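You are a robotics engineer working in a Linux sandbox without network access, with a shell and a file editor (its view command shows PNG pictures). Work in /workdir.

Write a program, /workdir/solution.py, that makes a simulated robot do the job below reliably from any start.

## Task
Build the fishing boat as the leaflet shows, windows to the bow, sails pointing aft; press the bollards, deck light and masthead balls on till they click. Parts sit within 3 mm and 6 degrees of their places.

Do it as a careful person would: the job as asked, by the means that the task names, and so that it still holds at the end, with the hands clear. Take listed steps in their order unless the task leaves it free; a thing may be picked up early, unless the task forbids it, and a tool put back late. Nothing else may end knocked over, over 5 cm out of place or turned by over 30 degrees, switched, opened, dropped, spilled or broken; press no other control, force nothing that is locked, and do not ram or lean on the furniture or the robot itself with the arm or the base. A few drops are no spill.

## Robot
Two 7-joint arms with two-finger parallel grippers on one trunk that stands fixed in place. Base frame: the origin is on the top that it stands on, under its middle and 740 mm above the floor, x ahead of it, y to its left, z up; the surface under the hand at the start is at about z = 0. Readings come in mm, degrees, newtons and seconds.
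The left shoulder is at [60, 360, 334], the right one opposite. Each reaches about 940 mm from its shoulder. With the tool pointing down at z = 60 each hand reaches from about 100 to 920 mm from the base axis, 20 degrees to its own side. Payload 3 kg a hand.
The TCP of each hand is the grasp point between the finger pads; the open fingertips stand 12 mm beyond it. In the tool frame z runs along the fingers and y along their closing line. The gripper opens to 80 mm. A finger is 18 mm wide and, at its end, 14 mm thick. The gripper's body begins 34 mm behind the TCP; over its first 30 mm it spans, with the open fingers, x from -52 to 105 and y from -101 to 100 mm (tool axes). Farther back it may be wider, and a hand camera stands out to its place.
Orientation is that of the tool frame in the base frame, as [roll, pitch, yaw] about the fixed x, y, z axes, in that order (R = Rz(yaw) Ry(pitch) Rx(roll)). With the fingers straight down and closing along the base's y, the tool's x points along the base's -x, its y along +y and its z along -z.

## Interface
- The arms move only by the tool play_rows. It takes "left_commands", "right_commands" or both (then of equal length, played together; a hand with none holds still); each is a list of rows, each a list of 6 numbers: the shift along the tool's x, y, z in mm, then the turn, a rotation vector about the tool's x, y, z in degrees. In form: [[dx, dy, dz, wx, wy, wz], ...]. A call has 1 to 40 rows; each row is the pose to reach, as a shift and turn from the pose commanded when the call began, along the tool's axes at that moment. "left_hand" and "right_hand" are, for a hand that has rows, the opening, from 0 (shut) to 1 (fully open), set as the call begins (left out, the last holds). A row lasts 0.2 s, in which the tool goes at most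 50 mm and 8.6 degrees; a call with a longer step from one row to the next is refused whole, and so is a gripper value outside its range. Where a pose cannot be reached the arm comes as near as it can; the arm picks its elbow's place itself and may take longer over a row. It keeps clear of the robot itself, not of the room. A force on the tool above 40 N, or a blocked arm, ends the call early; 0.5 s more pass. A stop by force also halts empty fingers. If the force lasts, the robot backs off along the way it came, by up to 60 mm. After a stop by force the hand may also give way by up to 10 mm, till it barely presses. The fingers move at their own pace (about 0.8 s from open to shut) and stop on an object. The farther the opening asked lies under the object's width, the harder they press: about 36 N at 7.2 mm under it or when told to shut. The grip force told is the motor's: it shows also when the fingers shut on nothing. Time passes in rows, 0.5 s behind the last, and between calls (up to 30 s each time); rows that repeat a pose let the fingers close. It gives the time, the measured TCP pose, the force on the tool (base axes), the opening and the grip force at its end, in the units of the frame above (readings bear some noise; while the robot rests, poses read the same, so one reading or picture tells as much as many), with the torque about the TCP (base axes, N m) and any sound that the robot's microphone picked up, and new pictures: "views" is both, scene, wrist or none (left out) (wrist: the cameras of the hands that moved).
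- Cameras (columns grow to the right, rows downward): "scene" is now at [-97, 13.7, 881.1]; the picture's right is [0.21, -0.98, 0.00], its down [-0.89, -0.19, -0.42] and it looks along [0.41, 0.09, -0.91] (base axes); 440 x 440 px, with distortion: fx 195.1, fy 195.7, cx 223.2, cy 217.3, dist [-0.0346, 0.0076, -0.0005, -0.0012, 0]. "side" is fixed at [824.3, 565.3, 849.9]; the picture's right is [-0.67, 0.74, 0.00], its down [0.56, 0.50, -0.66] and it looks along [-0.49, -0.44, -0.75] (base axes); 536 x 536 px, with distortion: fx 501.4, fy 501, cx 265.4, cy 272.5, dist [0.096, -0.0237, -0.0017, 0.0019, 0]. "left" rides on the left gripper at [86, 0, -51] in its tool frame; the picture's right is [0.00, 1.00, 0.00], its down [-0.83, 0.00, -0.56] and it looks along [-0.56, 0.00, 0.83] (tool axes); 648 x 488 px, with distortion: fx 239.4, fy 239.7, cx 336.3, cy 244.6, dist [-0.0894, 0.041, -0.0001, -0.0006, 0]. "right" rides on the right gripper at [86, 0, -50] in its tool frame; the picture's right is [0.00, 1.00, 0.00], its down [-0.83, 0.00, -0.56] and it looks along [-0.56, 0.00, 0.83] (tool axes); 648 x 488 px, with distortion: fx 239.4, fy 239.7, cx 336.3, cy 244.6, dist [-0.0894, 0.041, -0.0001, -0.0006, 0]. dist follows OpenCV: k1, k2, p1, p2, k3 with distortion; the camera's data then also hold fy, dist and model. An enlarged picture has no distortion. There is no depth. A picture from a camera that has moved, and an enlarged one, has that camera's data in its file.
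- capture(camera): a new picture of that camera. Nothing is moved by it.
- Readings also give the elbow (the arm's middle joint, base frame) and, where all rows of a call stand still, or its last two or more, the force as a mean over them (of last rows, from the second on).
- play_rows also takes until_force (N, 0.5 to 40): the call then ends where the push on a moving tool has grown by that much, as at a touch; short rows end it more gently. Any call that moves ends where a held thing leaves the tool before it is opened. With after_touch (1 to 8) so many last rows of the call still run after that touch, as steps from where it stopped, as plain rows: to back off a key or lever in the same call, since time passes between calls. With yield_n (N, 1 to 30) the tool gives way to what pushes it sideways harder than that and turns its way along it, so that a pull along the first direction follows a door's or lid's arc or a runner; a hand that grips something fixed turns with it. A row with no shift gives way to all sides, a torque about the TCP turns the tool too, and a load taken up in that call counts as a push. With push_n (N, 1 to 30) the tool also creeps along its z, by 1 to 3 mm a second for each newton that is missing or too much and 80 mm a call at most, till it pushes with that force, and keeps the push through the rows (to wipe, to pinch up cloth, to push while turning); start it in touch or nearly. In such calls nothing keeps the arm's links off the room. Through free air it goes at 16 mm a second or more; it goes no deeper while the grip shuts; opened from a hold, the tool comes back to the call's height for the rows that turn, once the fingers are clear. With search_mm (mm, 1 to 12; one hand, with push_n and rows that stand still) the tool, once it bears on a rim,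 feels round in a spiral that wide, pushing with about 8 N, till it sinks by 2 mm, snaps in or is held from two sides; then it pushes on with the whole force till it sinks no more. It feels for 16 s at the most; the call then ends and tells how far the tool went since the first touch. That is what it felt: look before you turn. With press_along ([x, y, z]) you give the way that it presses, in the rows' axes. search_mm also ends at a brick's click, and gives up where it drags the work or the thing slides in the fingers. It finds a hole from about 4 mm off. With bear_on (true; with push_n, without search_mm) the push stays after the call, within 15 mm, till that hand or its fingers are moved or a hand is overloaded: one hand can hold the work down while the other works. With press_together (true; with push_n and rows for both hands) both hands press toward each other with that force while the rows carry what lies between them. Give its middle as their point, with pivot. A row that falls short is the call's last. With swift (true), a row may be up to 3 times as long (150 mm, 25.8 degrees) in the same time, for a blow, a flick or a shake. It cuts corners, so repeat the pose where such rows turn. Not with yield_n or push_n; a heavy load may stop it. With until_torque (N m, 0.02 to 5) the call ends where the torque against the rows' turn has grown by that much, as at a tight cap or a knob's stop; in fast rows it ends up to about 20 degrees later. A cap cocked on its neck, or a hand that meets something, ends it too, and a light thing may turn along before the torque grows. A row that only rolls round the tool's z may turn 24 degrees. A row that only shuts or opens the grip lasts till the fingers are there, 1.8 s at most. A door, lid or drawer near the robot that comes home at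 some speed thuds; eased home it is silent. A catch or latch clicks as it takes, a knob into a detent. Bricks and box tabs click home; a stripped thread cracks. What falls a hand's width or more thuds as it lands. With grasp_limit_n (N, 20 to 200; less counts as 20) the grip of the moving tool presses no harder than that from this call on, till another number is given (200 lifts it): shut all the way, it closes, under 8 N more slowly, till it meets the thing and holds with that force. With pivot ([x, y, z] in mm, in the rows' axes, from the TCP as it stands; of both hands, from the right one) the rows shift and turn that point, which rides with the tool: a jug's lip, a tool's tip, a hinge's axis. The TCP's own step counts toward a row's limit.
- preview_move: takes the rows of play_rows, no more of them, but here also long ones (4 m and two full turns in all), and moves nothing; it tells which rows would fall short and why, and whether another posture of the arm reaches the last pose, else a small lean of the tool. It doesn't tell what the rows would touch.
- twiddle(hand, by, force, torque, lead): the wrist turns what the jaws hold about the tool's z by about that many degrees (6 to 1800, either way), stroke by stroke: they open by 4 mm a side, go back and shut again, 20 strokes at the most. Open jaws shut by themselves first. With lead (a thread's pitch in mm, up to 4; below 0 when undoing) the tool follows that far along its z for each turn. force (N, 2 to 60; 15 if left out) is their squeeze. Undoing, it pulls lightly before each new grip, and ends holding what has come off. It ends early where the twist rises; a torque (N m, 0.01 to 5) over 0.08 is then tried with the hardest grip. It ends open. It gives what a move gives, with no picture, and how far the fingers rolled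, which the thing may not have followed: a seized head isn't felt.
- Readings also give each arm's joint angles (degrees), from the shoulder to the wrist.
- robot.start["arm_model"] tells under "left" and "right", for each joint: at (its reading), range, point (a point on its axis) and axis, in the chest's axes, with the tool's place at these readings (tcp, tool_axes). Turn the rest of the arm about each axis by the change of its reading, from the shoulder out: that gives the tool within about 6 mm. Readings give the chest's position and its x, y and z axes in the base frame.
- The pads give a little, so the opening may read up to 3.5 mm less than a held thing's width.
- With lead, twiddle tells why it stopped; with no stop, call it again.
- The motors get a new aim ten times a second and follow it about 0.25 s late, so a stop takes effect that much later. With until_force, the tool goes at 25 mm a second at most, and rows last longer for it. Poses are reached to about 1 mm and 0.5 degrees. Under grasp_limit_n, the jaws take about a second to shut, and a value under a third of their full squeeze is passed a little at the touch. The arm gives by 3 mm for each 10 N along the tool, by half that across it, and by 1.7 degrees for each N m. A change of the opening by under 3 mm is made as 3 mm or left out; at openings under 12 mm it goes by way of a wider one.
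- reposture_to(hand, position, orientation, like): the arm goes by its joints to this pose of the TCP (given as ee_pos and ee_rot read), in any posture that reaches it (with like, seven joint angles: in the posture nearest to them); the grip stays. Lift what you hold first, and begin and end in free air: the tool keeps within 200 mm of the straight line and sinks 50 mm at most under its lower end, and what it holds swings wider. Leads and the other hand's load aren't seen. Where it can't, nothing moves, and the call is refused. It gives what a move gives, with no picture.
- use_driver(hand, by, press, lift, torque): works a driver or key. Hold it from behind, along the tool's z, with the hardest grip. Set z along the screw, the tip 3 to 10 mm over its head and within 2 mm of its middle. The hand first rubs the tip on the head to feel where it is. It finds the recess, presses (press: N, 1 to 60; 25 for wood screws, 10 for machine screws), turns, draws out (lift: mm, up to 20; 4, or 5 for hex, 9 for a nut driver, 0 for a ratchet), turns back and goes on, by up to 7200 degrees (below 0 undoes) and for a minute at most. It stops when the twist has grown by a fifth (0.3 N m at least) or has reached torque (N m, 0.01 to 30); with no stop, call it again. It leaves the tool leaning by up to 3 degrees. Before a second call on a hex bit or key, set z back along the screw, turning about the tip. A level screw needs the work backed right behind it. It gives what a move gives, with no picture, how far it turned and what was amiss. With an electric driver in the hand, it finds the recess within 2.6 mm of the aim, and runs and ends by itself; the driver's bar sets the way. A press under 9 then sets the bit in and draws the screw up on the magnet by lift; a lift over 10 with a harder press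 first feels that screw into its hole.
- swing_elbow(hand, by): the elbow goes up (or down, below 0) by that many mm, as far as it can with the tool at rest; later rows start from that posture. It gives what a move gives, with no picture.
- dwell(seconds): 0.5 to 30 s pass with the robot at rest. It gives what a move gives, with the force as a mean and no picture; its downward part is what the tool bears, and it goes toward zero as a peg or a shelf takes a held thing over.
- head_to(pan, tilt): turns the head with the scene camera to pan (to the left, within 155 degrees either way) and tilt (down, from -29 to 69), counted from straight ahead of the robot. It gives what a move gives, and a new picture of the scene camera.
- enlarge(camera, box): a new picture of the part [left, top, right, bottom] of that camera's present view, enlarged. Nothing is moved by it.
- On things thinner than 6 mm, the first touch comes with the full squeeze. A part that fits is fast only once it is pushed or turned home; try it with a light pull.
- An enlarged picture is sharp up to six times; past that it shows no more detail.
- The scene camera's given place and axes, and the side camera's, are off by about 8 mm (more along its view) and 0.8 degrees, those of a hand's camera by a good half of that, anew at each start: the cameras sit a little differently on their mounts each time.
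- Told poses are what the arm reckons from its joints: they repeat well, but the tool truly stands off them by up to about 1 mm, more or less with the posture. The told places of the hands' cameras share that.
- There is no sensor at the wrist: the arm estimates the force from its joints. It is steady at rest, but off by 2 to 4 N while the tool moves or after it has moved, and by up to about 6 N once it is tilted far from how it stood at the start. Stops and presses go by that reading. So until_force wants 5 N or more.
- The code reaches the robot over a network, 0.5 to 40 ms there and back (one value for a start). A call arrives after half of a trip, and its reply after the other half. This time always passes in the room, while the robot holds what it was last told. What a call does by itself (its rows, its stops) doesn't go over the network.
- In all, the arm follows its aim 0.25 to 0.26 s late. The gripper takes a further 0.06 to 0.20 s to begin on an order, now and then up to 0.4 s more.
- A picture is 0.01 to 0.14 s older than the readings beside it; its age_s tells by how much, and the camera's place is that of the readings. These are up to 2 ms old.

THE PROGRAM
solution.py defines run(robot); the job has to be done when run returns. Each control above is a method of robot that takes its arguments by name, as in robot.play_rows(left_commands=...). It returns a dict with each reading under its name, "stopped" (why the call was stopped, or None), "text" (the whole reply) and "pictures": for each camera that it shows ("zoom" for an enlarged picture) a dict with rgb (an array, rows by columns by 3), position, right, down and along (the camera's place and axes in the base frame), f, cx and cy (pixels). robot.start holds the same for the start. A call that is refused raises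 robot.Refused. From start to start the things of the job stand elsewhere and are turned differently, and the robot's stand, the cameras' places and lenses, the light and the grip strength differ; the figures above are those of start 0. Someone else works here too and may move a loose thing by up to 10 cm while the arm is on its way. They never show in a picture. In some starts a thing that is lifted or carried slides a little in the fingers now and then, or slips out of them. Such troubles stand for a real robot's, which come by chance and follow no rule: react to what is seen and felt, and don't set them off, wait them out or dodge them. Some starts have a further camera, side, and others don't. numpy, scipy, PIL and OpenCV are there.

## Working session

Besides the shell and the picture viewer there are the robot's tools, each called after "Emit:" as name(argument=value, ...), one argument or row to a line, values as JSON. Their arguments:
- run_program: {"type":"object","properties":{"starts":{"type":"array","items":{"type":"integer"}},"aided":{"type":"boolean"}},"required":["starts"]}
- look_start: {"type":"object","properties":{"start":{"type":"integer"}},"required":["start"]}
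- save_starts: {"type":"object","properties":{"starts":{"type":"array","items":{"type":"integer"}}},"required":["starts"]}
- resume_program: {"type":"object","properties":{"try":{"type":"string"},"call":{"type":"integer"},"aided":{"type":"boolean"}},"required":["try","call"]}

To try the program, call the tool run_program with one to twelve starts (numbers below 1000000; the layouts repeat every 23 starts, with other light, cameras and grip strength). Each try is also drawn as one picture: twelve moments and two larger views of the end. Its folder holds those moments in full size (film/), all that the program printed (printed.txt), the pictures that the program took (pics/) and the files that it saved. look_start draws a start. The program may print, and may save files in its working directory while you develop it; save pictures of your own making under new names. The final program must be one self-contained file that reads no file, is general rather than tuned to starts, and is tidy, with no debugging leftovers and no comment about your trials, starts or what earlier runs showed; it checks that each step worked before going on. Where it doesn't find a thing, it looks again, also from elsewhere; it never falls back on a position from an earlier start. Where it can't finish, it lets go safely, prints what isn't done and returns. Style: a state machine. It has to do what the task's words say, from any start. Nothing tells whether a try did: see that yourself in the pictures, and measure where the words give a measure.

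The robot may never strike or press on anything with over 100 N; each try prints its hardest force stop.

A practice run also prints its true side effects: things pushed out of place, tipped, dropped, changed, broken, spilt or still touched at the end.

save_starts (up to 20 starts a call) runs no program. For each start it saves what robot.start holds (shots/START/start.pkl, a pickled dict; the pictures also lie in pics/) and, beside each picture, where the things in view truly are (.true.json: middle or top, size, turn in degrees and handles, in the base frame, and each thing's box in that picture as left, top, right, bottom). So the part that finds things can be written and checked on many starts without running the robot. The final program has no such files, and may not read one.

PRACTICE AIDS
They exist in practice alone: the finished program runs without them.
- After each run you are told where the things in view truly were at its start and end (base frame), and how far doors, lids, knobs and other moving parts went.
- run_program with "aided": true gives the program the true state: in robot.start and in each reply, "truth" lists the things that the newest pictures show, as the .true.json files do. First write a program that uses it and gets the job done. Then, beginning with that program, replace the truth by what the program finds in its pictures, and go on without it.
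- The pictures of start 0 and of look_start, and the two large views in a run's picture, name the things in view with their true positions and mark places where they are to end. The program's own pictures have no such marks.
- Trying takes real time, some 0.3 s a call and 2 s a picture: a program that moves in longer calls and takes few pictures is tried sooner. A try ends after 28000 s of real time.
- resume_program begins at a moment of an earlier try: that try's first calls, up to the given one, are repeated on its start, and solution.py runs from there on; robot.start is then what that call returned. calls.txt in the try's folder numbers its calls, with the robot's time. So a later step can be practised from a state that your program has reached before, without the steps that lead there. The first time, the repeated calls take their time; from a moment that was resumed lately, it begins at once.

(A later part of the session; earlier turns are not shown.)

```bash
cd /workdir && cat src/g_plan.py src/h_hand.py
```

```text
# ---------------------------------------------------------------- choosing hand, grip and postures

APPROACH = 70.0         # an empty hand comes and goes along its fingers, this far
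HOVER = 25.0            # a held part waits this high over its peg
PICK_PLAY, RELEASE_PLAY = 12.0, 7.0     # how much wider than the part the fingers open
TILTS = (0, 15, -15, 28, -28, 40, -40, 50, -50, 62, -62, 75, -75, 90, -90, 105)


@dataclass
class Reach:
    """A tool pose that an arm can take, with the posture from which it goes there in a straight line."""

    arm: Arm
    cost: float
    index: int
    pose: np.ndarray
    posture: np.ndarray


@dataclass
class Transfer:
    """How to take a part from where it is to a target. `grip` is the tool's pose in the part's axes."""

    cost: float
    grip: np.ndarray
    width: float
    pick: Reach
    place: Reach
    idle: np.ndarray


def likenesses(kind):
    """The turns that leave a part looking the same."""
    return np.array([frame(yaw=yaw) for yaw in np.arange(0, 360, kind.period or 15)])


def aligned(kind, pose, like):
    """The pose, turned about its own z as near to `like` as leaves the part looking the same."""
    turn = inverse(pose) @ like
    yaw = math.degrees(math.atan2(turn[1, 0] - turn[0, 1], turn[0, 0] + turn[1, 1]))
    return pose @ frame(yaw=kind.period * round(yaw / kind.period) if kind.period else yaw)


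def moved(poses, shifts):
    out = poses.copy()
    out[:, :3, 3] += shifts
    return out


def slant(poses):
    """How far from straight down the fingers point."""
    return np.degrees(np.arccos(np.clip(-poses[..., 2, 2], -1, 1)))


def awkwardness(arm, q):
    tight = np.maximum(25 - np.minimum(q - arm.low, arm.high - q), 0)
    return (np.sum(tight ** 2, -1) / 200 + np.maximum(60 - q[..., 3], 0) / 6
            + np.abs(q[..., 2]) / 45 + np.abs(q[..., 4]) / 70)


class Planner:
    """Finds reaches and transfers that keep clear of the world and of postures that the robot has turned down."""

    def __init__(self, world):
        self.world = world
        self.refused = {arm: np.zeros((0, 7)) for arm in world.arms}

    def refuse(self, reach):
        self.refused[reach.arm] = np.vstack([self.refused[reach.arm], reach.posture])

    def rests(self, arm):
        """Postures with the hand drawn up out of the way, the best first."""
        q = np.array([(turn, lean, 0, 105, 0, 75 - lean, -45) for turn in (0, -40, 25, -80, 50)
                      for lean in (-45, -25, -5)], float)
        bulk = arm.spheres[arm.spheres[:, 0] > 1]
        return q[self.world.room(arm.centres(q, bulk), bulk[:, 4] + bulk[:, 5]).min(1) >= TRAVEL_ROOM]

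    def parking(self, arm, idle):
        """What it costs to bring the other arm into the posture `idle`."""
        return np.abs(idle - self.world.postures[self.world.other(arm)]).max() / 100

    def hand_costs(self, arm, poses, lines, opening, skip):
        """For each tool pose, what its lack of room costs; infinite if the hand can't get in or out."""
        room = self.world.hand_room(arm, poses, opening, skip)
        cost = np.where(room >= 0, 0.0, np.inf)
        for line in lines:
            for share in np.linspace(0, 1, 2 + int(np.linalg.norm(line[0]) / 14))[1:]:
                alive = np.flatnonzero(np.isfinite(cost))
                if len(alive):
                    room = self.world.hand_room(arm, moved(poses[alive], share * line[alive]), opening, skip)
                    cost[alive] = np.maximum(cost[alive], np.where(room >= 0, 0.4 * (8 - room), np.inf))
        return cost

    def reach(self, arm, poses, costs, lines, opening, skip=(), idle=None, near=None, limit=np.inf):
        """The cheapest of the tool poses from which the arm can follow each of the lines (shifts of the tool).

        The Reach holds the posture at the far end of the first line.
        """
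        lines = [np.broadcast_to(line, (len(poses), 3)) for line in lines]
        usable = np.flatnonzero(costs < limit)
        index, q = arm.postures(poses[usable])
        index = usable[index]
        near = self.world.postures[arm] if near is None else near
        cost = costs[index] + awkwardness(arm, q) + np.abs(q - near).max(1) / 120
        tried = np.unique(index)
        if len(tried):
            extra = np.zeros(len(poses))
            extra[tried] = self.hand_costs(arm, poses[tried], [line[tried] for line in lines], opening, skip)
            cost += extra[index]
        order = np.flatnonzero((cost < limit) & (arm.slack(q) > 5))
        order = order[np.argsort(cost[order])]
        order = np.r_[order[:24], order[24::1 + len(order) // 400]]
        spheres = arm.spheres[arm.spheres[:, 4] > 15]
        for chunk in np.split(order, range(24, len(order), 100)):
            room = self.world.arm_room(arm, q[chunk], spheres, skip, idle) if len(chunk) else np.zeros(0)
            chunk, room = chunk[room >= 0], room[room >= 0]
            ends = []
            for line in lines:
                at = q[chunk]
                for share in np.linspace(0, 1, 2 + int(np.linalg.norm(line[0]) / 30))[1:] if len(chunk) else ():
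                    ahead = arm.follow(at, moved(poses[index[chunk]], share * line[index[chunk]]))
                    smooth = (np.abs(ahead - at).max(1) < 16) & (arm.slack(ahead) > 4)
                    at = np.where(smooth[:, None], ahead, at)
                    room = np.minimum(room, np.where(smooth, self.world.arm_room(arm, at, spheres, skip, idle), -1))
                ends.append(at)
            ends = ends[0] if ends else q[chunk]
            fresh = np.all(np.abs(ends[:, None] - self.refused[arm]).max(2) > 20, 1)
            total = np.where((room >= 0) & fresh, cost[chunk] + 0.15 * (TRAVEL_ROOM - room), np.inf)
            if np.isfinite(total).any():
                best = total.argmin()
                return Reach(arm, total[best], index[chunk[best]], poses[index[chunk[best]]], ends[best])
        return None

    def viewpoint(self, arm, point, distance, slants=(10, 25, 40), skip=(), side=None, idle=None):
        """A reach from which the hand's camera has the point in free view; `side` is the way to look from."""
        sight = CAMERA_MOUNT[:3, 3] + distance * CAMERA_MOUNT[:3, :3] @ unit([0, -0.1, 1])
        options = grid(np.array(slants, float), np.arange(0.0, 360, 20))
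        poses = np.array([tool_pose(point, yaw, 28 - angle) @ frame(-sight) for angle, yaw in options])
        eyes = (poses @ CAMERA_MOUNT)[:, :3, 3]
        costs = np.abs(options[:, 0] - slants[0]) / 15
        if side is not None:
            costs += 4 * (1 - unit((eyes - point)[:, :2]) @ unit(side))
        screens = self.world.screens(skip)
        for k, eye in enumerate(eyes):
            if screened(eye, np.array([point], float), screens, 6)[0]:
                costs[k] += 10
        costs += TRAVEL_ROOM - self.world.hand_room(arm, poses, 80)
        return self.reach(arm, poses, costs, [], 80, idle=idle)

    @staticmethod
    def grips(kind, source):
        """The ways to grip a part that lies at `source`, cheapest first: (cost, grip, width, tool poses)."""
        floor = carry(source, kind.shape.corners)[:, 2].min()
        turned = source @ likenesses(kind)
        found = []
        for (side, width), (rank, hold), offset, tilt, turn in itertools.product(
                enumerate(kind.widths), enumerate(kind.holds), kind.offsets, TILTS, range(0, int(kind.period) or 1, 180)):
            if turn and kind.period < 360:
                continue
            across = frame([0, 0, 0], 90 * side + turn) @ frame([offset, 0, 0])
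            grip = across @ tool_pose([0, 0, hold], 0, tilt) @ frame([0, 0, -4])
            tools = turned @ grip
            level = (np.abs(tools[:, 2, 1]) < 0.1) & (slant(tools) < 92)
            if not level.any():
                continue
            first = np.flatnonzero(level)[np.argmin(slant(tools[level]))]
            lowest = carry(tools[first], [(x, 0, z) for x in (-9, 9) for z in (-5, FINGERTIP)])[:, 2].min()
            grip = frame(turned[first, 2, :3] * max(0.0, floor + 1.6 - lowest)) @ grip
            heights = np.arange(*kind.grippable, 0.5)
            on_pad = carry(inverse(grip) @ across, heights[:, None] * UP)
            overlap = 0.5 * np.sum((np.abs(on_pad[:, 0]) < 8) & (on_pad[:, 2] > -4.5) & (on_pad[:, 2] < 11))
            if overlap >= 5:
                level &= slant(tools) < slant(tools[first]) + 10
                cost = (0.7 * rank + 0.3 * side + abs(offset) / 12 + max(0, 9 - overlap) / 2
                        + slant(tools[first]) / 9 + abs(tilt) / 30)
                found.append((cost, grip, width, (turned @ grip)[level]))
        return sorted(found, key=lambda option: option[0])

    def placing(self, arm, part, grip, width, targets, idle=None, near=None, limit=np.inf):
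        """The best reach that puts the gripped part on one of the targets: (cost, pose, height of the way down)."""
        turns_ = likenesses(part.kind)
        poses = np.concatenate([pose @ turns_ @ grip for _, pose, _ in targets])
        costs = np.repeat([float(cost) for cost, _, _ in targets], len(turns_))
        costs[slant(poses) > 95] = np.inf
        down = np.repeat([height * UP for _, _, height in targets], len(turns_), 0)
        return self.reach(arm, poses, costs, [down, -APPROACH * poses[:, :3, 2]], width + RELEASE_PLAY, [part],
                          idle, near, limit)

    def transfer(self, part, lift, targets, arms=None):
        """The cheapest way to lift the part that high and bring it to one of the targets, or None."""
        best = None
        options = self.grips(part.kind, part.pose)
        for choice in range(4):
            for cost, grip, width, tools in options:
                for arm in arms or self.world.arms:
                    rests = self.rests(self.world.other(arm))[::3]
                    if choice >= len(rests):
                        continue
                    base = cost + 2 * choice + self.parking(arm, rests[choice])
                    spare = (best.cost if best else np.inf) - base
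                    if spare < 1.5:
                        continue
                    pick = self.reach(arm, tools, np.zeros(len(tools)), [-APPROACH * tools[:, :3, 2], lift * UP],
                                      width + PICK_PLAY, [part], rests[choice], limit=spare)
                    place = pick and self.placing(arm, part, grip, width, targets, rests[choice], pick.posture,
                                                  spare - pick.cost)
                    if place and pick.cost + place.cost < spare:
                        best = Transfer(base + pick.cost + place.cost, grip, width, pick, place, rests[choice])
            if best and best.cost < 16:
                break
        return best

# ---------------------------------------------------------------- moving and looking


class Blocked(Exception):
    """A move could not be planned, was refused, or did not arrive."""


class Hand:
    """One arm with its gripper and camera. Every reply of the robot keeps the world's postures up to date."""

    def __init__(self, robot, world, arm):
        self.robot, self.world, self.arm, self.name = robot, world, arm, arm.name
        self.correction = np.eye(4)     # from the camera's pose as told to its true one
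        self.green = TABLE_GREEN        # the table's colour in its latest pictures
        self.load = None                # the part held
        self.grip = None                # the tool's pose in that part's axes
        self.note(robot.start)
        self.mount = inverse(self.pose) @ View(robot.start["pictures"][self.name]).told
        self.lens = robot.start["pictures"][self.name]

    def note(self, reply):
        self.reply = reply
        turn = Rotation.from_euler("xyz", reply[f"{self.name}_ee_rot"], degrees=True)
        self.stand(frame(reply[f"{self.name}_ee_pos"], rotation=turn.as_matrix()))
        self.world.postures[self.arm] = np.array(reply[f"{self.name}_joint angles"], float)
        self.world.openings[self.arm] = float(reply[f"{self.name}_grip_width"])
        return reply

    def stand(self, pose):
        self.pose = pose
        if self.load:
            self.load.put(pose @ inverse(self.grip))

    @property
    def opening(self):
        return self.world.openings[self.arm]

    def call(self, control, **arguments):
        try:
            return getattr(self.robot, control)(**arguments)
        except self.robot.Refused as refusal:
            raise Blocked(str(refusal)) from refusal

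    def spheres(self):
        """The arm with what it holds."""
        spheres = self.arm.body_spheres(self.opening)
        if not self.load:
            return spheres
        points = carry(inverse(self.grip), self.load.shape.surface(16))
        return np.concatenate([spheres, [(TOOL, *point, 1, 0) for point in points]])

    def travel(self, posture):
        """Goes to a posture along a route that keeps clear of the world."""
        if np.abs(posture - self.world.postures[self.arm]).max() < 5 and gap(self.pose, self.arm.tool(posture)) < 2:
            return
        route = find_route(self.world, self.arm, posture, self.spheres(), [self.load])
        if route is None:
            raise Blocked(f"no free way for the {self.name} arm")
        for goal in route:
            start = self.world.postures[self.arm]
            for q in np.linspace(start, goal, 2 + int(np.abs(goal - start)[:6].max() / 50))[1:]:
                pose = self.arm.tool(q)
                reply = self.note(self.call(
                    "reposture_to", hand=self.name, position=pose[:3, 3].tolist(), like=q.tolist(),
                    orientation=Rotation.from_matrix(pose[:3, :3]).as_euler("xyz", degrees=True).tolist()))
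                if gap(self.pose, pose) > 8:
                    raise Blocked(f"the {self.name} arm stopped on its way: {reply['stopped']}")

    def rows(self, goal, step):
        way = inverse(self.pose) @ goal
        whole = np.r_[way[:3, 3], spin_of(way)]
        count = math.ceil(max(np.linalg.norm(whole[:3]) / step, np.linalg.norm(whole[3:]) / 6, 1))
        return np.linspace(0, whole, min(count, 40) + 1)[1:].tolist()

    def play(self, rows, opening=None, **options):
        options[f"{self.name}_commands"] = rows
        if opening is not None:
            options[f"{self.name}_hand"] = float(np.clip(opening / 80, 0, 1))
        return self.note(self.call("play_rows", **options))

    def glide(self, goal, step=20.0, opening=None, **options):
        """Goes in a straight line, `step` mm a row; tells whether it arrived."""
        self.play(self.rows(goal, step), opening, **options)
        return gap(self.pose, goal) < 2

    def can_glide(self, goal):
        reply = self.call("preview_move", **{f"{self.name}_commands": self.rows(goal, 20)})
        return f"{self.name} hand would fall short" not in reply

    def grasp(self, part, pose, width):
        """Shuts the fingers on a part that lies at that pose; tells whether they hold something of its width."""
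        held = inverse(self.pose) @ pose
        self.play([[0.0] * 6], 0)
        if not -4 < self.opening - width < 3:
            return False
        across = held[1, :3].round() if part.kind.period else np.cross([0, 0, 1], np.cross(held[1, :3], [0, 0, 1]))
        square = Rotation.align_vectors([0, 1, 0], held[:3, :3] @ across)[0].as_matrix()
        middle = carry(held, [0, 0, np.clip(inverse(held)[2, 3], *part.kind.grippable)])
        held = frame(middle * [1, 0, 1], rotation=square) @ frame(-middle) @ held
        self.load, self.grip = part, inverse(held)
        self.stand(self.pose)
        return True

    def release(self, opening):
        self.load = None
        self.play([[0.0] * 6], opening)

    def look(self, point=None, radius=None):
        """A picture: the camera's whole view, or the part of it within the radius of a base-frame point."""
        if point is None:
            picture = self.call("capture", camera=self.name)["pictures"][self.name]
        else:
            whole = View(self.lens)
            whole.pose = self.pose @ self.mount @ self.correction
            pixels = whole.project(point + radius * np.r_[np.eye(3), -np.eye(3)])
            size = whole.size * np.clip(np.max(np.ptp(pixels, axis=0) / whole.size), 1 / 6, 1)
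            corner = np.clip((pixels.min(0) + pixels.max(0) - size) / 2, 0, whole.size - size)
            box = np.r_[corner, corner + size].round().astype(int).tolist()
            picture = self.call("enlarge", camera=self.name, box=box)["pictures"]["zoom"]
        view = View(picture, self.correction)
        view.tool = view.told @ inverse(self.mount)
        view.robot = [(PALM, view.tool), self.world.beads(self.arm, False), self.world.beads(self.world.other(self.arm)),
                      *((FINGER, view.tool @ pose) for pose in finger_poses(self.opening))]
        self.stand(view.tool)
        return view.balance(self.green)
```

```bash
cd /workdir && cat src/i_scout.py
```

```text
# ---------------------------------------------------------------- finding things

ON_TABLE = (3, 3, 0, 0, 0, 4)       # how freely a fit may move a thing that rests on the table


@dataclass
class Sighting:
    """A pose found in a picture, with how well the colours (cover) and the edges (share) agree."""

    kind: Kind
    pose: np.ndarray
    cover: float
    share: float

    @property
    def score(self):
        return self.cover + self.share

    @property
    def credible(self):
        return self.cover > 0.4 and self.share > 0.3 and self.score > 0.95


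def settle(view, kind, matches, tries=3):
    """Fits the edges for the best few colour matches that differ in their turn; the best Sighting."""
    sightings, taken = [], []
    for cover, pose in matches:
        if cover < max(0.25, matches[0][0] - 0.2) or len(taken) == tries:
            break
        if all(np.linalg.norm(spin_of(inverse(other) @ pose)) > 25 for other in taken):
            taken.append(pose)
            upright_round = not kind.period and lean_of(pose) % 180 < 1
            spread = np.multiply(ON_TABLE, [1, 1, 1, 1, 1, not upright_round])
            pose, share = refine([view], kind.shape, pose, spread, about=kind.shape.middle)
            sightings.append(Sighting(kind, pose, cover, share))
    return max(sightings, key=lambda sighting: sighting.score, default=Sighting(kind, matches[0][1], 0.0, 0.0))


def ringed(view, sighting):
    """How much of what the picture shows close round a sighting is bare table."""
    shape, middle = sighting.kind.shape, carry(sighting.pose, sighting.kind.shape.middle)
    rim = view.ground(view.project(carry(sighting.pose, shape.corners)), middle[2]) - middle
    ways = circle(1, 0, count=48)
    ring = middle + ways * ((rim @ ways.T).max(0)[:, None] + 3)
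    ring = ring[view.shows(ring, view.screens, 3)]
    return (view.sample(view.mask("table"), ring).sum() + 1) / (len(ring) + 2)


def examine(view, kind, point, reach, tumbled=False):
    """The best Sighting of a part of that kind whose middle is seen about where the point is."""
    best, pixel = None, view.project(point)
    for rest, period in kind.rests if tumbled else kind.rests[:1 + kind.topples]:
        at = view.ground(pixel, carry(rest, kind.shape.middle)[2]) * [1, 1, 0]
        poses = [frame(at, yaw) @ rest for yaw in np.arange(0, period or 1, 6)]
        sighting = settle(view, kind, sweep(view, kind.shape, kind.colours, poses, reach), 4)
        if best is None or sighting.score > best.score + 0.12:
            best = sighting
        if best.score > 1.7:
            break
    return best


class Scout:
    """Keeps the world up to date from the cameras' pictures."""

    def __init__(self, robot, world):
        self.robot, self.world = robot, world
        self.axes = np.arange(-100.0, 900, 10), np.arange(-850.0, 850, 10)
        self.cells = grid(*self.axes, [0.0])
        self.seen = np.zeros(len(self.cells), bool)     # cells of the table that a camera has had in free view
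        self.bare = np.zeros(len(self.cells), bool)     # those that showed the table's own colour
        self.searched = np.zeros(len(self.cells), bool)     # those that a hand's camera has seen from near by
        self.strangers = []                             # spots that were looked at closely and are no part
        self.tumbled = set()                            # the kinds of parts that may lie any way up
        self.head_correction = np.eye(4)

    def balanced(self, view, green=TABLE_GREEN):
        """Balances a wide picture by the table in it."""
        some = self.cells[::7][self.world.on_table(self.cells[::7], 80)]
        some = some[view.shows(some, self.world.screens(), 10)]
        return view.balance(np.median(view.sample(view.rgb, some), 0) if len(some) > 25 else green)

    def head_view(self, picture):
        view = View(picture, self.head_correction)
        view.robot = [self.world.beads(arm) for arm in self.world.arms]
        return self.balanced(view)

    def head_zoom(self):
        """The table as the head sees it, enlarged."""
        whole = View(self.robot.start["pictures"]["scene"])
        (near, right), (far, left) = self.world.table
        pixels = whole.project(grid([near + 100, far], [right - 40, left + 40], [0.0]))
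        size = whole.size * min(1, np.max(np.ptp(pixels, axis=0) / whole.size))
        corner = np.clip((pixels.min(0) + pixels.max(0) - size) / 2, 0, whole.size - size)
        box = np.r_[corner, corner + size].round().astype(int).tolist()
        return self.head_view(self.robot.enlarge(camera="scene", box=box)["pictures"]["zoom"])

    def measure_table(self, view, reach):
        """Moves the table's far, left and right edges to where its colour ends, if that shows in the picture."""
        table, screens = self.world.table, self.world.screens()
        for corner, axis in ((1, 0), (1, 1), (0, 1)):
            across = table[corner, axis] + (2 * corner - 1) * span(reach, 2)
            along = np.arange(table[0, 1 - axis] + 100, table[1, 1 - axis] - 30, 15)
            points = grid(along, across, [0.0])[:, [1 - axis, axis, 2]].reshape(len(along), -1, 3)
            green = view.sample(view.mask("table"), points) & view.frames(points, 3)
            green = ndimage.binary_opening(green, np.ones((1, 10)))
            last = len(across) - 1 - green[:, ::-1].argmax(1)
            lines = np.flatnonzero(last < len(across) - 5)
            lines = lines[view.shows(points[lines, last[lines] + 4], screens, 6)]
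            ends = across[last[lines]]
            alike = np.abs(ends[:, None] - ends) < 7
            if len(ends) and alike.sum(1).max() >= 7:
                table[corner, axis] = np.median(ends[alike[alike.sum(1).argmax()]])

    def find_furniture(self, view):
        """Finds the hull, the leaflet and the rack anywhere on the table; tells whether all three were there."""
        world = self.world
        middle = np.r_[world.table.mean(0), 0]
        for thing, yaws in ((world.hull, span(177, 6)), (world.leaflet, span(40, 4)), (world.rack, span(177, 6))):
            known = [other for other in (world.hull, world.leaflet) if other.pose is not None and other is not thing]
            view.screens = [(other.shape, other.pose) for other in known]
            at = middle
            for reach in (500, 40):
                matches = sweep(view, thing.shape, thing.kind.colours, [frame(at, yaw) for yaw in yaws], reach)
                at = matches[0][1][:3, 3]
            sighting = settle(view, thing.kind, matches)
            if not sighting.credible:
                return False
            thing.put(sighting.pose)
        world.rack.put(max((world.rack.pose @ frame(yaw=yaw) for yaw in (0, 180)), key=self.rack_likeness(view)))
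        return True

    def rack_likeness(self, view):
        """A measure of how well the rack, with what it holds, agrees with the picture in a given pose."""
        riders = self.world.riders(self.world.rack)

        def likeness(pose):
            on_rack = [np.eye(4), *(rider.local for rider in riders[1:])]
            return fit([(view, rider.shape) for rider in riders],
                       lambda x: [inverse(view.pose) @ pose @ nudge(x) @ local for local in on_rack],
                       (3, 3, 1e-3, 1e-3, 1e-3, 2), (3, 2))[1]

        return likeness

    def realign(self, view, hull):
        """Takes the hull's pose as a hand's camera has measured it, and corrects the head's findings by that."""
        error = (hull[:3, 3] - self.world.hull.pose[:3, 3]) * [1, 1, 0]
        view.pose = shifted(view.pose, error)
        self.head_correction = inverse(view.told) @ view.pose
        self.world.hull.put(hull)
        self.world.table += error[:2]
        for thing in (self.world.rack, self.world.leaflet):
            thing.put(shifted(thing.pose, error))

    def track(self, view, thing):
        """Measures one of the large things anew. None: too little of it is in view; else whether it was there."""
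        view.screens = self.world.screens([thing])
        points = carry(thing.pose, Sight(view, thing.shape, inverse(view.pose) @ thing.pose).points)
        if len(points) < 100 or np.sqrt(np.linalg.eigvalsh(np.cov(points[:, :2].T))[0]) < 18:
            return None
        before = refine([view], thing.shape, thing.pose, np.zeros(6), (2,))[1]
        pose, _ = search(view, thing.shape, [thing.pose @ frame(yaw=yaw) for yaw in span(2, 1)],
                         grid(span(14, 2), span(14, 2), [0.0]))
        pose, share = refine([view], thing.shape, pose, ON_TABLE, (4, 3, 2))
        if share > max(0.45, before + 0.1):
            thing.put(pose)
        return max(share, before) > 0.3

    def note_bare(self, view):
        """Notes which cells the picture shows bare; returns those that it shows from well above."""
        rays = self.cells - view.eye
        shown = np.flatnonzero(np.linalg.norm(rays[:, :2], axis=1) < -1.2 * rays[:, 2])
        shown = shown[view.shows(self.cells[shown], self.world.screens(self.world.clutter), 6)]
        self.seen[shown] = True
        self.bare[shown] |= view.sample(view.mask("table"), self.cells[shown])
        return shown

    def next_target(self, hints):
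        """The point of the table that is most worth a look, or None once all of it has been searched.

        hints: (point, how far round it a missing part may well be).
        """
        world = self.world
        left = np.flatnonzero(~self.searched & world.on_table(self.cells, 20) & (self.cells[:, 0] > 0))
        left = left[~screened(4000 * UP, self.cells[left], world.screens(world.fixtures[-1:]), 8)]
        if not len(left):
            return None
        worth = np.zeros(len(self.cells))
        for point, reach in hints:
            worth[left] += reach ** -2 / (1 + (np.linalg.norm(self.cells[left] - point * [1, 1, 0], axis=1) / reach) ** 4)
        worth *= np.where(self.bare, 1, 5)
        worth = ndimage.gaussian_filter(worth.reshape(len(self.axes[0]), -1), 7).ravel()
        target = self.cells[left[worth[left].argmax()]]
        self.searched |= np.linalg.norm(self.cells - target, axis=1) < 45
        return target

    def map_clutter(self):
        """Takes what covers the table and is nothing known for an obstacle, and trusts the rest to be free."""
        world = self.world
        covered = np.flatnonzero(self.seen & ~self.bare & world.on_table(self.cells, 15))
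        covered = covered[~screened(4000 * UP, self.cells[covered], world.screens(world.clutter), 22)]
        image = np.isin(np.arange(len(self.cells)), covered).reshape(len(self.axes[0]), -1)
        labels, count = ndimage.label(ndimage.binary_opening(image, np.ones((3, 3))))
        world.clutter = []
        for label in range(1, count + 1):
            points = (self.cells[labels.ravel() == label, None, :2] + grid([-8, 8], [-8, 8])).reshape(-1, 2)
            outline = cv2.convexHull(points.astype(np.float32))[:, 0]
            world.clutter.append(fixture([prism(outline, 0, min(110.0, 1.5 * np.ptp(points, axis=0).max()))]))
        world.unknown = 0.0

    def loose(self, hand=None):
        """The parts that are not on the rack, on the boat or in that hand."""
        return [part for part in self.world.parts.values()
                if part.parent is None and (hand is None or part is not hand.load)]

    def forget_moved(self, view, hand):
        """Forgets the place of a loose part where the picture shows the bare table instead."""
        for part in self.loose(hand):
            if part.pose is not None and np.linalg.norm(part.pose[:3, 3] - view.eye) < 450:
                points = carry(part.pose, (part.shape.corners + part.shape.middle) / 2)
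                shown = view.shows(points, self.world.screens([part]), 3)
                if shown.mean() > 0.7 and view.sample(view.mask("table"), points[shown]).mean() > 0.8:
                    part.local = None

    def spots(self, view):
        """Patches of a part's size that are neither table nor anything known, the largest first: (point, radius)."""
        foreign = ~view.mask("table")[::2, ::2]
        where = np.argwhere(foreign)
        points = view.ground(2.0 * where[:, ::-1])
        rays = points - view.eye
        asked = (np.linalg.norm(rays[:, :2], axis=1) < -1.6 * rays[:, 2]) & self.world.on_table(points, 8)
        asked[asked] = view.shows(points[asked], self.world.screens(), 3.5)
        foreign[tuple(where.T)] = asked
        labels, count = ndimage.label(ndimage.binary_dilation(foreign))
        found = []
        for label in range(1, count + 1):
            pixels = 2.0 * np.argwhere(foreign & (labels == label))[:, ::-1]
            points = view.ground(pixels, 12.0)
            point = (points.min(0) + points.max(0)) / 2
            pixel = 2 * (point - view.eye) @ view.pose[:3, 2] / view.focal[0]
            breadth = pixel + 4 * np.sqrt(abs(np.linalg.eigvalsh(np.cov(points[:, :2].T, bias=True))[0]))
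            radius = np.linalg.norm(points - point, axis=1).max()
            if len(points) * pixel ** 2 > 45 and breadth > 7 and radius < 95 and view.within(pixels, 6).all():
                found.append((point, radius))
        return sorted(found, key=lambda spot: -spot[1])

    def identify(self, hand, point, radius):
        """Looks closely at a spot, and notes the part that lies there; tells whether there was one."""
        view = hand.look(point, max(1.2 * radius + 12, 32))
        view.screens = self.world.screens([*self.loose(hand), *self.world.clutter])
        around = point + grid(span(radius + 2, 1), span(radius + 2, 1), [0.0])
        around = around[view.shows(around, self.world.screens(self.world.clutter))]
        sightings = [examine(view, kind, point, 6 + max(0.4 * kind.shape.radius, radius - 0.7 * kind.shape.radius),
                             kind in self.tumbled)
                     for kind in dict.fromkeys(part.kind for part in self.loose(hand))
                     if view.sample(view.mask(kind.colours[0]), around).sum() > 25]
        best = max(sightings, key=lambda sighting: sighting.score, default=None)
        if best is None or not best.credible or ringed(view, best) < 0.6:
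            return False

        def doubt(part):
            """It is the part known to lie there, else a missing one, else the nearest, which has been moved."""
            return 12 if part.pose is None else gap(part.pose, best.pose)

        part = min((part for part in self.loose(hand) if part.kind is best.kind), key=doubt)
        if doubt(part) < 140:
            part.put(best.pose)
        return doubt(part) < 140

    def wide(self, hand):
        view = self.balanced(hand.look(), hand.green)
        hand.green = view.green
        return view

    def scan(self, hand, view=None):
        """Takes in what a hand's camera shows; tells whether the hull and the rack still stand where they stood."""
        world = self.world
        view = view or self.wide(hand)
        steady = [self.track(view, thing) for thing in (world.hull, world.rack, world.leaflet)]
        if False in steady[:2]:
            return False
        self.measure_table(view, 40)
        self.forget_moved(view, hand)
        tried = list(self.strangers)
        spots = self.spots(view)
        while spots:
            point, radius = spots.pop(0)
            if all(np.linalg.norm(point - other) + abs(radius - size) > 8 + size / 4 for other, size in tried):
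                tried.append((point, radius))
                if not self.identify(hand, point, radius):
                    self.strangers.append((point, radius))
                elif radius > 20:
                    spots = self.spots(view)
        shown = self.note_bare(view)
        self.searched[shown] |= self.bare[shown]
        return True

    def close_view(self, hand, part, margin=8.0):
        """An enlarged picture of a part, with everything else as screens."""
        view = hand.look(carry(part.pose, part.shape.middle), 0.85 * part.shape.radius + margin)
        view.screens = self.world.screens([part, *self.world.clutter])
        return view

    def find_again(self, hand, part):
        """Measures a part from close by; returns the view, or None, forgetting its place, if it isn't there."""
        view = self.close_view(hand, part, 16)
        if part.parent is None:
            sighting = examine(view, part.kind, carry(part.pose, part.shape.middle), 12, part.kind in self.tumbled)
            pose, found = sighting.pose, sighting.credible
        else:
            turns_ = [part.pose @ frame(yaw=yaw) for yaw in span(24 if part.kind.period else 0, 3)]
            pose, _ = search(view, part.shape, turns_, grid(span(4, 0.5), span(4, 0.5), [0.0]))
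            pose, share = refine([view], part.shape, pose, (1, 1, 0.3, 1, 1, 3 if part.kind.period else 0))
            found = share > 0.35
        if not found:
            part.local = part.parent = None
            return None
        part.put(pose, part.parent)
        return view

    @staticmethod
    def triangulate(views, part, pose):
        """A part's pose, height included, from views at several distances; and the share of edges that agree."""
        turn = 3 if part.kind.period or lean_of(pose) > 45 else 0
        lean = 0.05 if part.parent is None else 1.0
        pose, _ = refine(views, part.shape, pose, (1.5, 1.5, 1, lean, lean, turn), (8, 5, 3, 2, 2), part.shape.middle)
        return pose, refine(views[-1:], part.shape, pose, np.zeros(6), (2,))[1]

    def measure_grip(self, hand, view):
        """Fits the held part to a picture, since it may have slid in the fingers."""
        part = hand.load
        view.screens = []
        before = inverse(hand.grip)
        x, share = fit([(view, part.shape)], lambda y: [inverse(view.pose) @ view.tool @ nudge(y) @ before],
                       (0.3, 0.5, 0.15, 0.5, 1.5, 0.5 if part.kind.period else 0.01))
        hand.grip = inverse(nudge(x) @ before)
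        hand.stand(view.tool)
        return x, share

    def measure_seat(self, hand, step, wide):
        """The pose in which the held part will sit, from the hull or from the part that is to carry it."""
        world, part = self.world, hand.load
        top = carry(world.hull.pose, np.add(step.seat, step.slide * UP))
        middle = carry(part.pose, part.shape.middle)
        view = hand.look((top + middle) / 2, np.linalg.norm(top - middle) / 2 + 0.7 * part.shape.radius + 10)
        self.measure_grip(hand, view)
        wide.screens = view.screens = world.screens([world.hull])
        hull, _ = refine([wide], HULL.shape, world.hull.pose, (2, 2, 1, 0.1, 0.1, 1), (3, 2, 2), step.seat)
        hull, _ = refine([view], HULL.shape, hull, (0.3, 0.3, 0, 0, 0, 0), (4, 3, 2))
        world.hull.put(hull)
        if step.on is None:
            return hull @ frame(step.seat)
        below = next(other for other in STEPS if other.name == step.on)
        carrier = world.parts[below]
        wide.screens = view.screens = world.screens([carrier])
        spread = (0.5, 0.5, 0.3, 0.1, 0.1, 2) if carrier.kind.period else (0.2, 0.2, 0.1, 0.7, 0.7, 0)
        carrier.put(refine([wide, view], carrier.shape, carrier.pose, spread)[0], world.hull)
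        return carrier.pose @ frame(np.subtract(step.seat, below.seat))

    def measure_fitted(self, hand, step):
        """Fits a part that sits on the boat to a picture; returns how much of its edges and colours agree."""
        part = self.world.parts[step]
        view = self.close_view(hand, part, 14)
        view.screens = [(shape, pose) for shape, pose in view.screens]
        turns_ = [part.pose @ frame(yaw=yaw) for yaw in span(12 if part.kind.period == 360 else 0, 3)]
        pose, _ = search(view, part.shape, turns_, grid([0.0], [0.0], np.arange(-1, 9, 0.5)))
        pose, share = refine([view], part.shape, pose, (0.3, 0.3, 2, 0.5, 0.5, 3 if part.kind.period else 0))
        part.put(pose, self.world.hull)
        return share


def calibrate(hand, hull, hull_views, finger_views):
    """Finds how the hand's camera truly sits, from pictures of the hull and of the open fingers.

    Returns the hull's pose, or None if the pictures don't agree.
    """
    seen = []
    for view in hull_views:
        matches = sweep(view, HULL.shape, HULL.colours, [hull @ frame(yaw=yaw) for yaw in span(6, 2)], 40)
        pose, _ = search(view, HULL.shape, [matches[0][1] @ frame(yaw=yaw) for yaw in span(2, 1)],
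                         grid(span(10, 2), span(10, 2), span(8, 4)))
        seen.append(inverse(view.pose) @ refine([view], HULL.shape, pose, (5, 5, 5, 1, 1, 2))[0])
    start = hull_views[0].pose @ seen[0]
    start = frame(start[:3, 3] * [1, 1, 0], yaw_of(start))

    def hulls(x):
        return [inverse(view.told @ nudge(x)) @ start @ nudge(x[6:]) for view in hull_views]

    def fingers(x):
        return [inverse(hand.mount @ nudge(x)) @ frame(x[12:15]) @ pose for pose in finger_poses(80 + x[15])]

    def misses(x):
        corners = HULL.shape.corners[::25]
        return np.concatenate([x / spread, *((carry(a, corners) - carry(b, corners)).ravel() for a, b in zip(hulls(x), seen))])

    spread = np.array([6, 6, 6, 1, 1, 1, 10, 10, 0.7, 0.1, 0.1, 3, 0.35, 0.35, 0.35, 0.4])
    x = least_squares(misses, np.zeros(len(spread)), loss="soft_l1").x
    for view in finger_views:
        view.robot = []
    pairs = [(view, HULL.shape) for view in hull_views] + [(view, FINGER) for view in finger_views for _ in range(2)]
    x, share = fit(pairs, lambda y: hulls(y) + fingers(y) * len(finger_views), spread, (6, 5, 4, 3, 2, 2), x)
    if share < 0.4:
        return None
    hand.correction, hand.mount = nudge(x), frame(-x[12:15]) @ hand.mount
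    pose = start @ nudge(x[6:])
    return frame(pose[:3, 3] * [1, 1, 0], yaw_of(pose))
```

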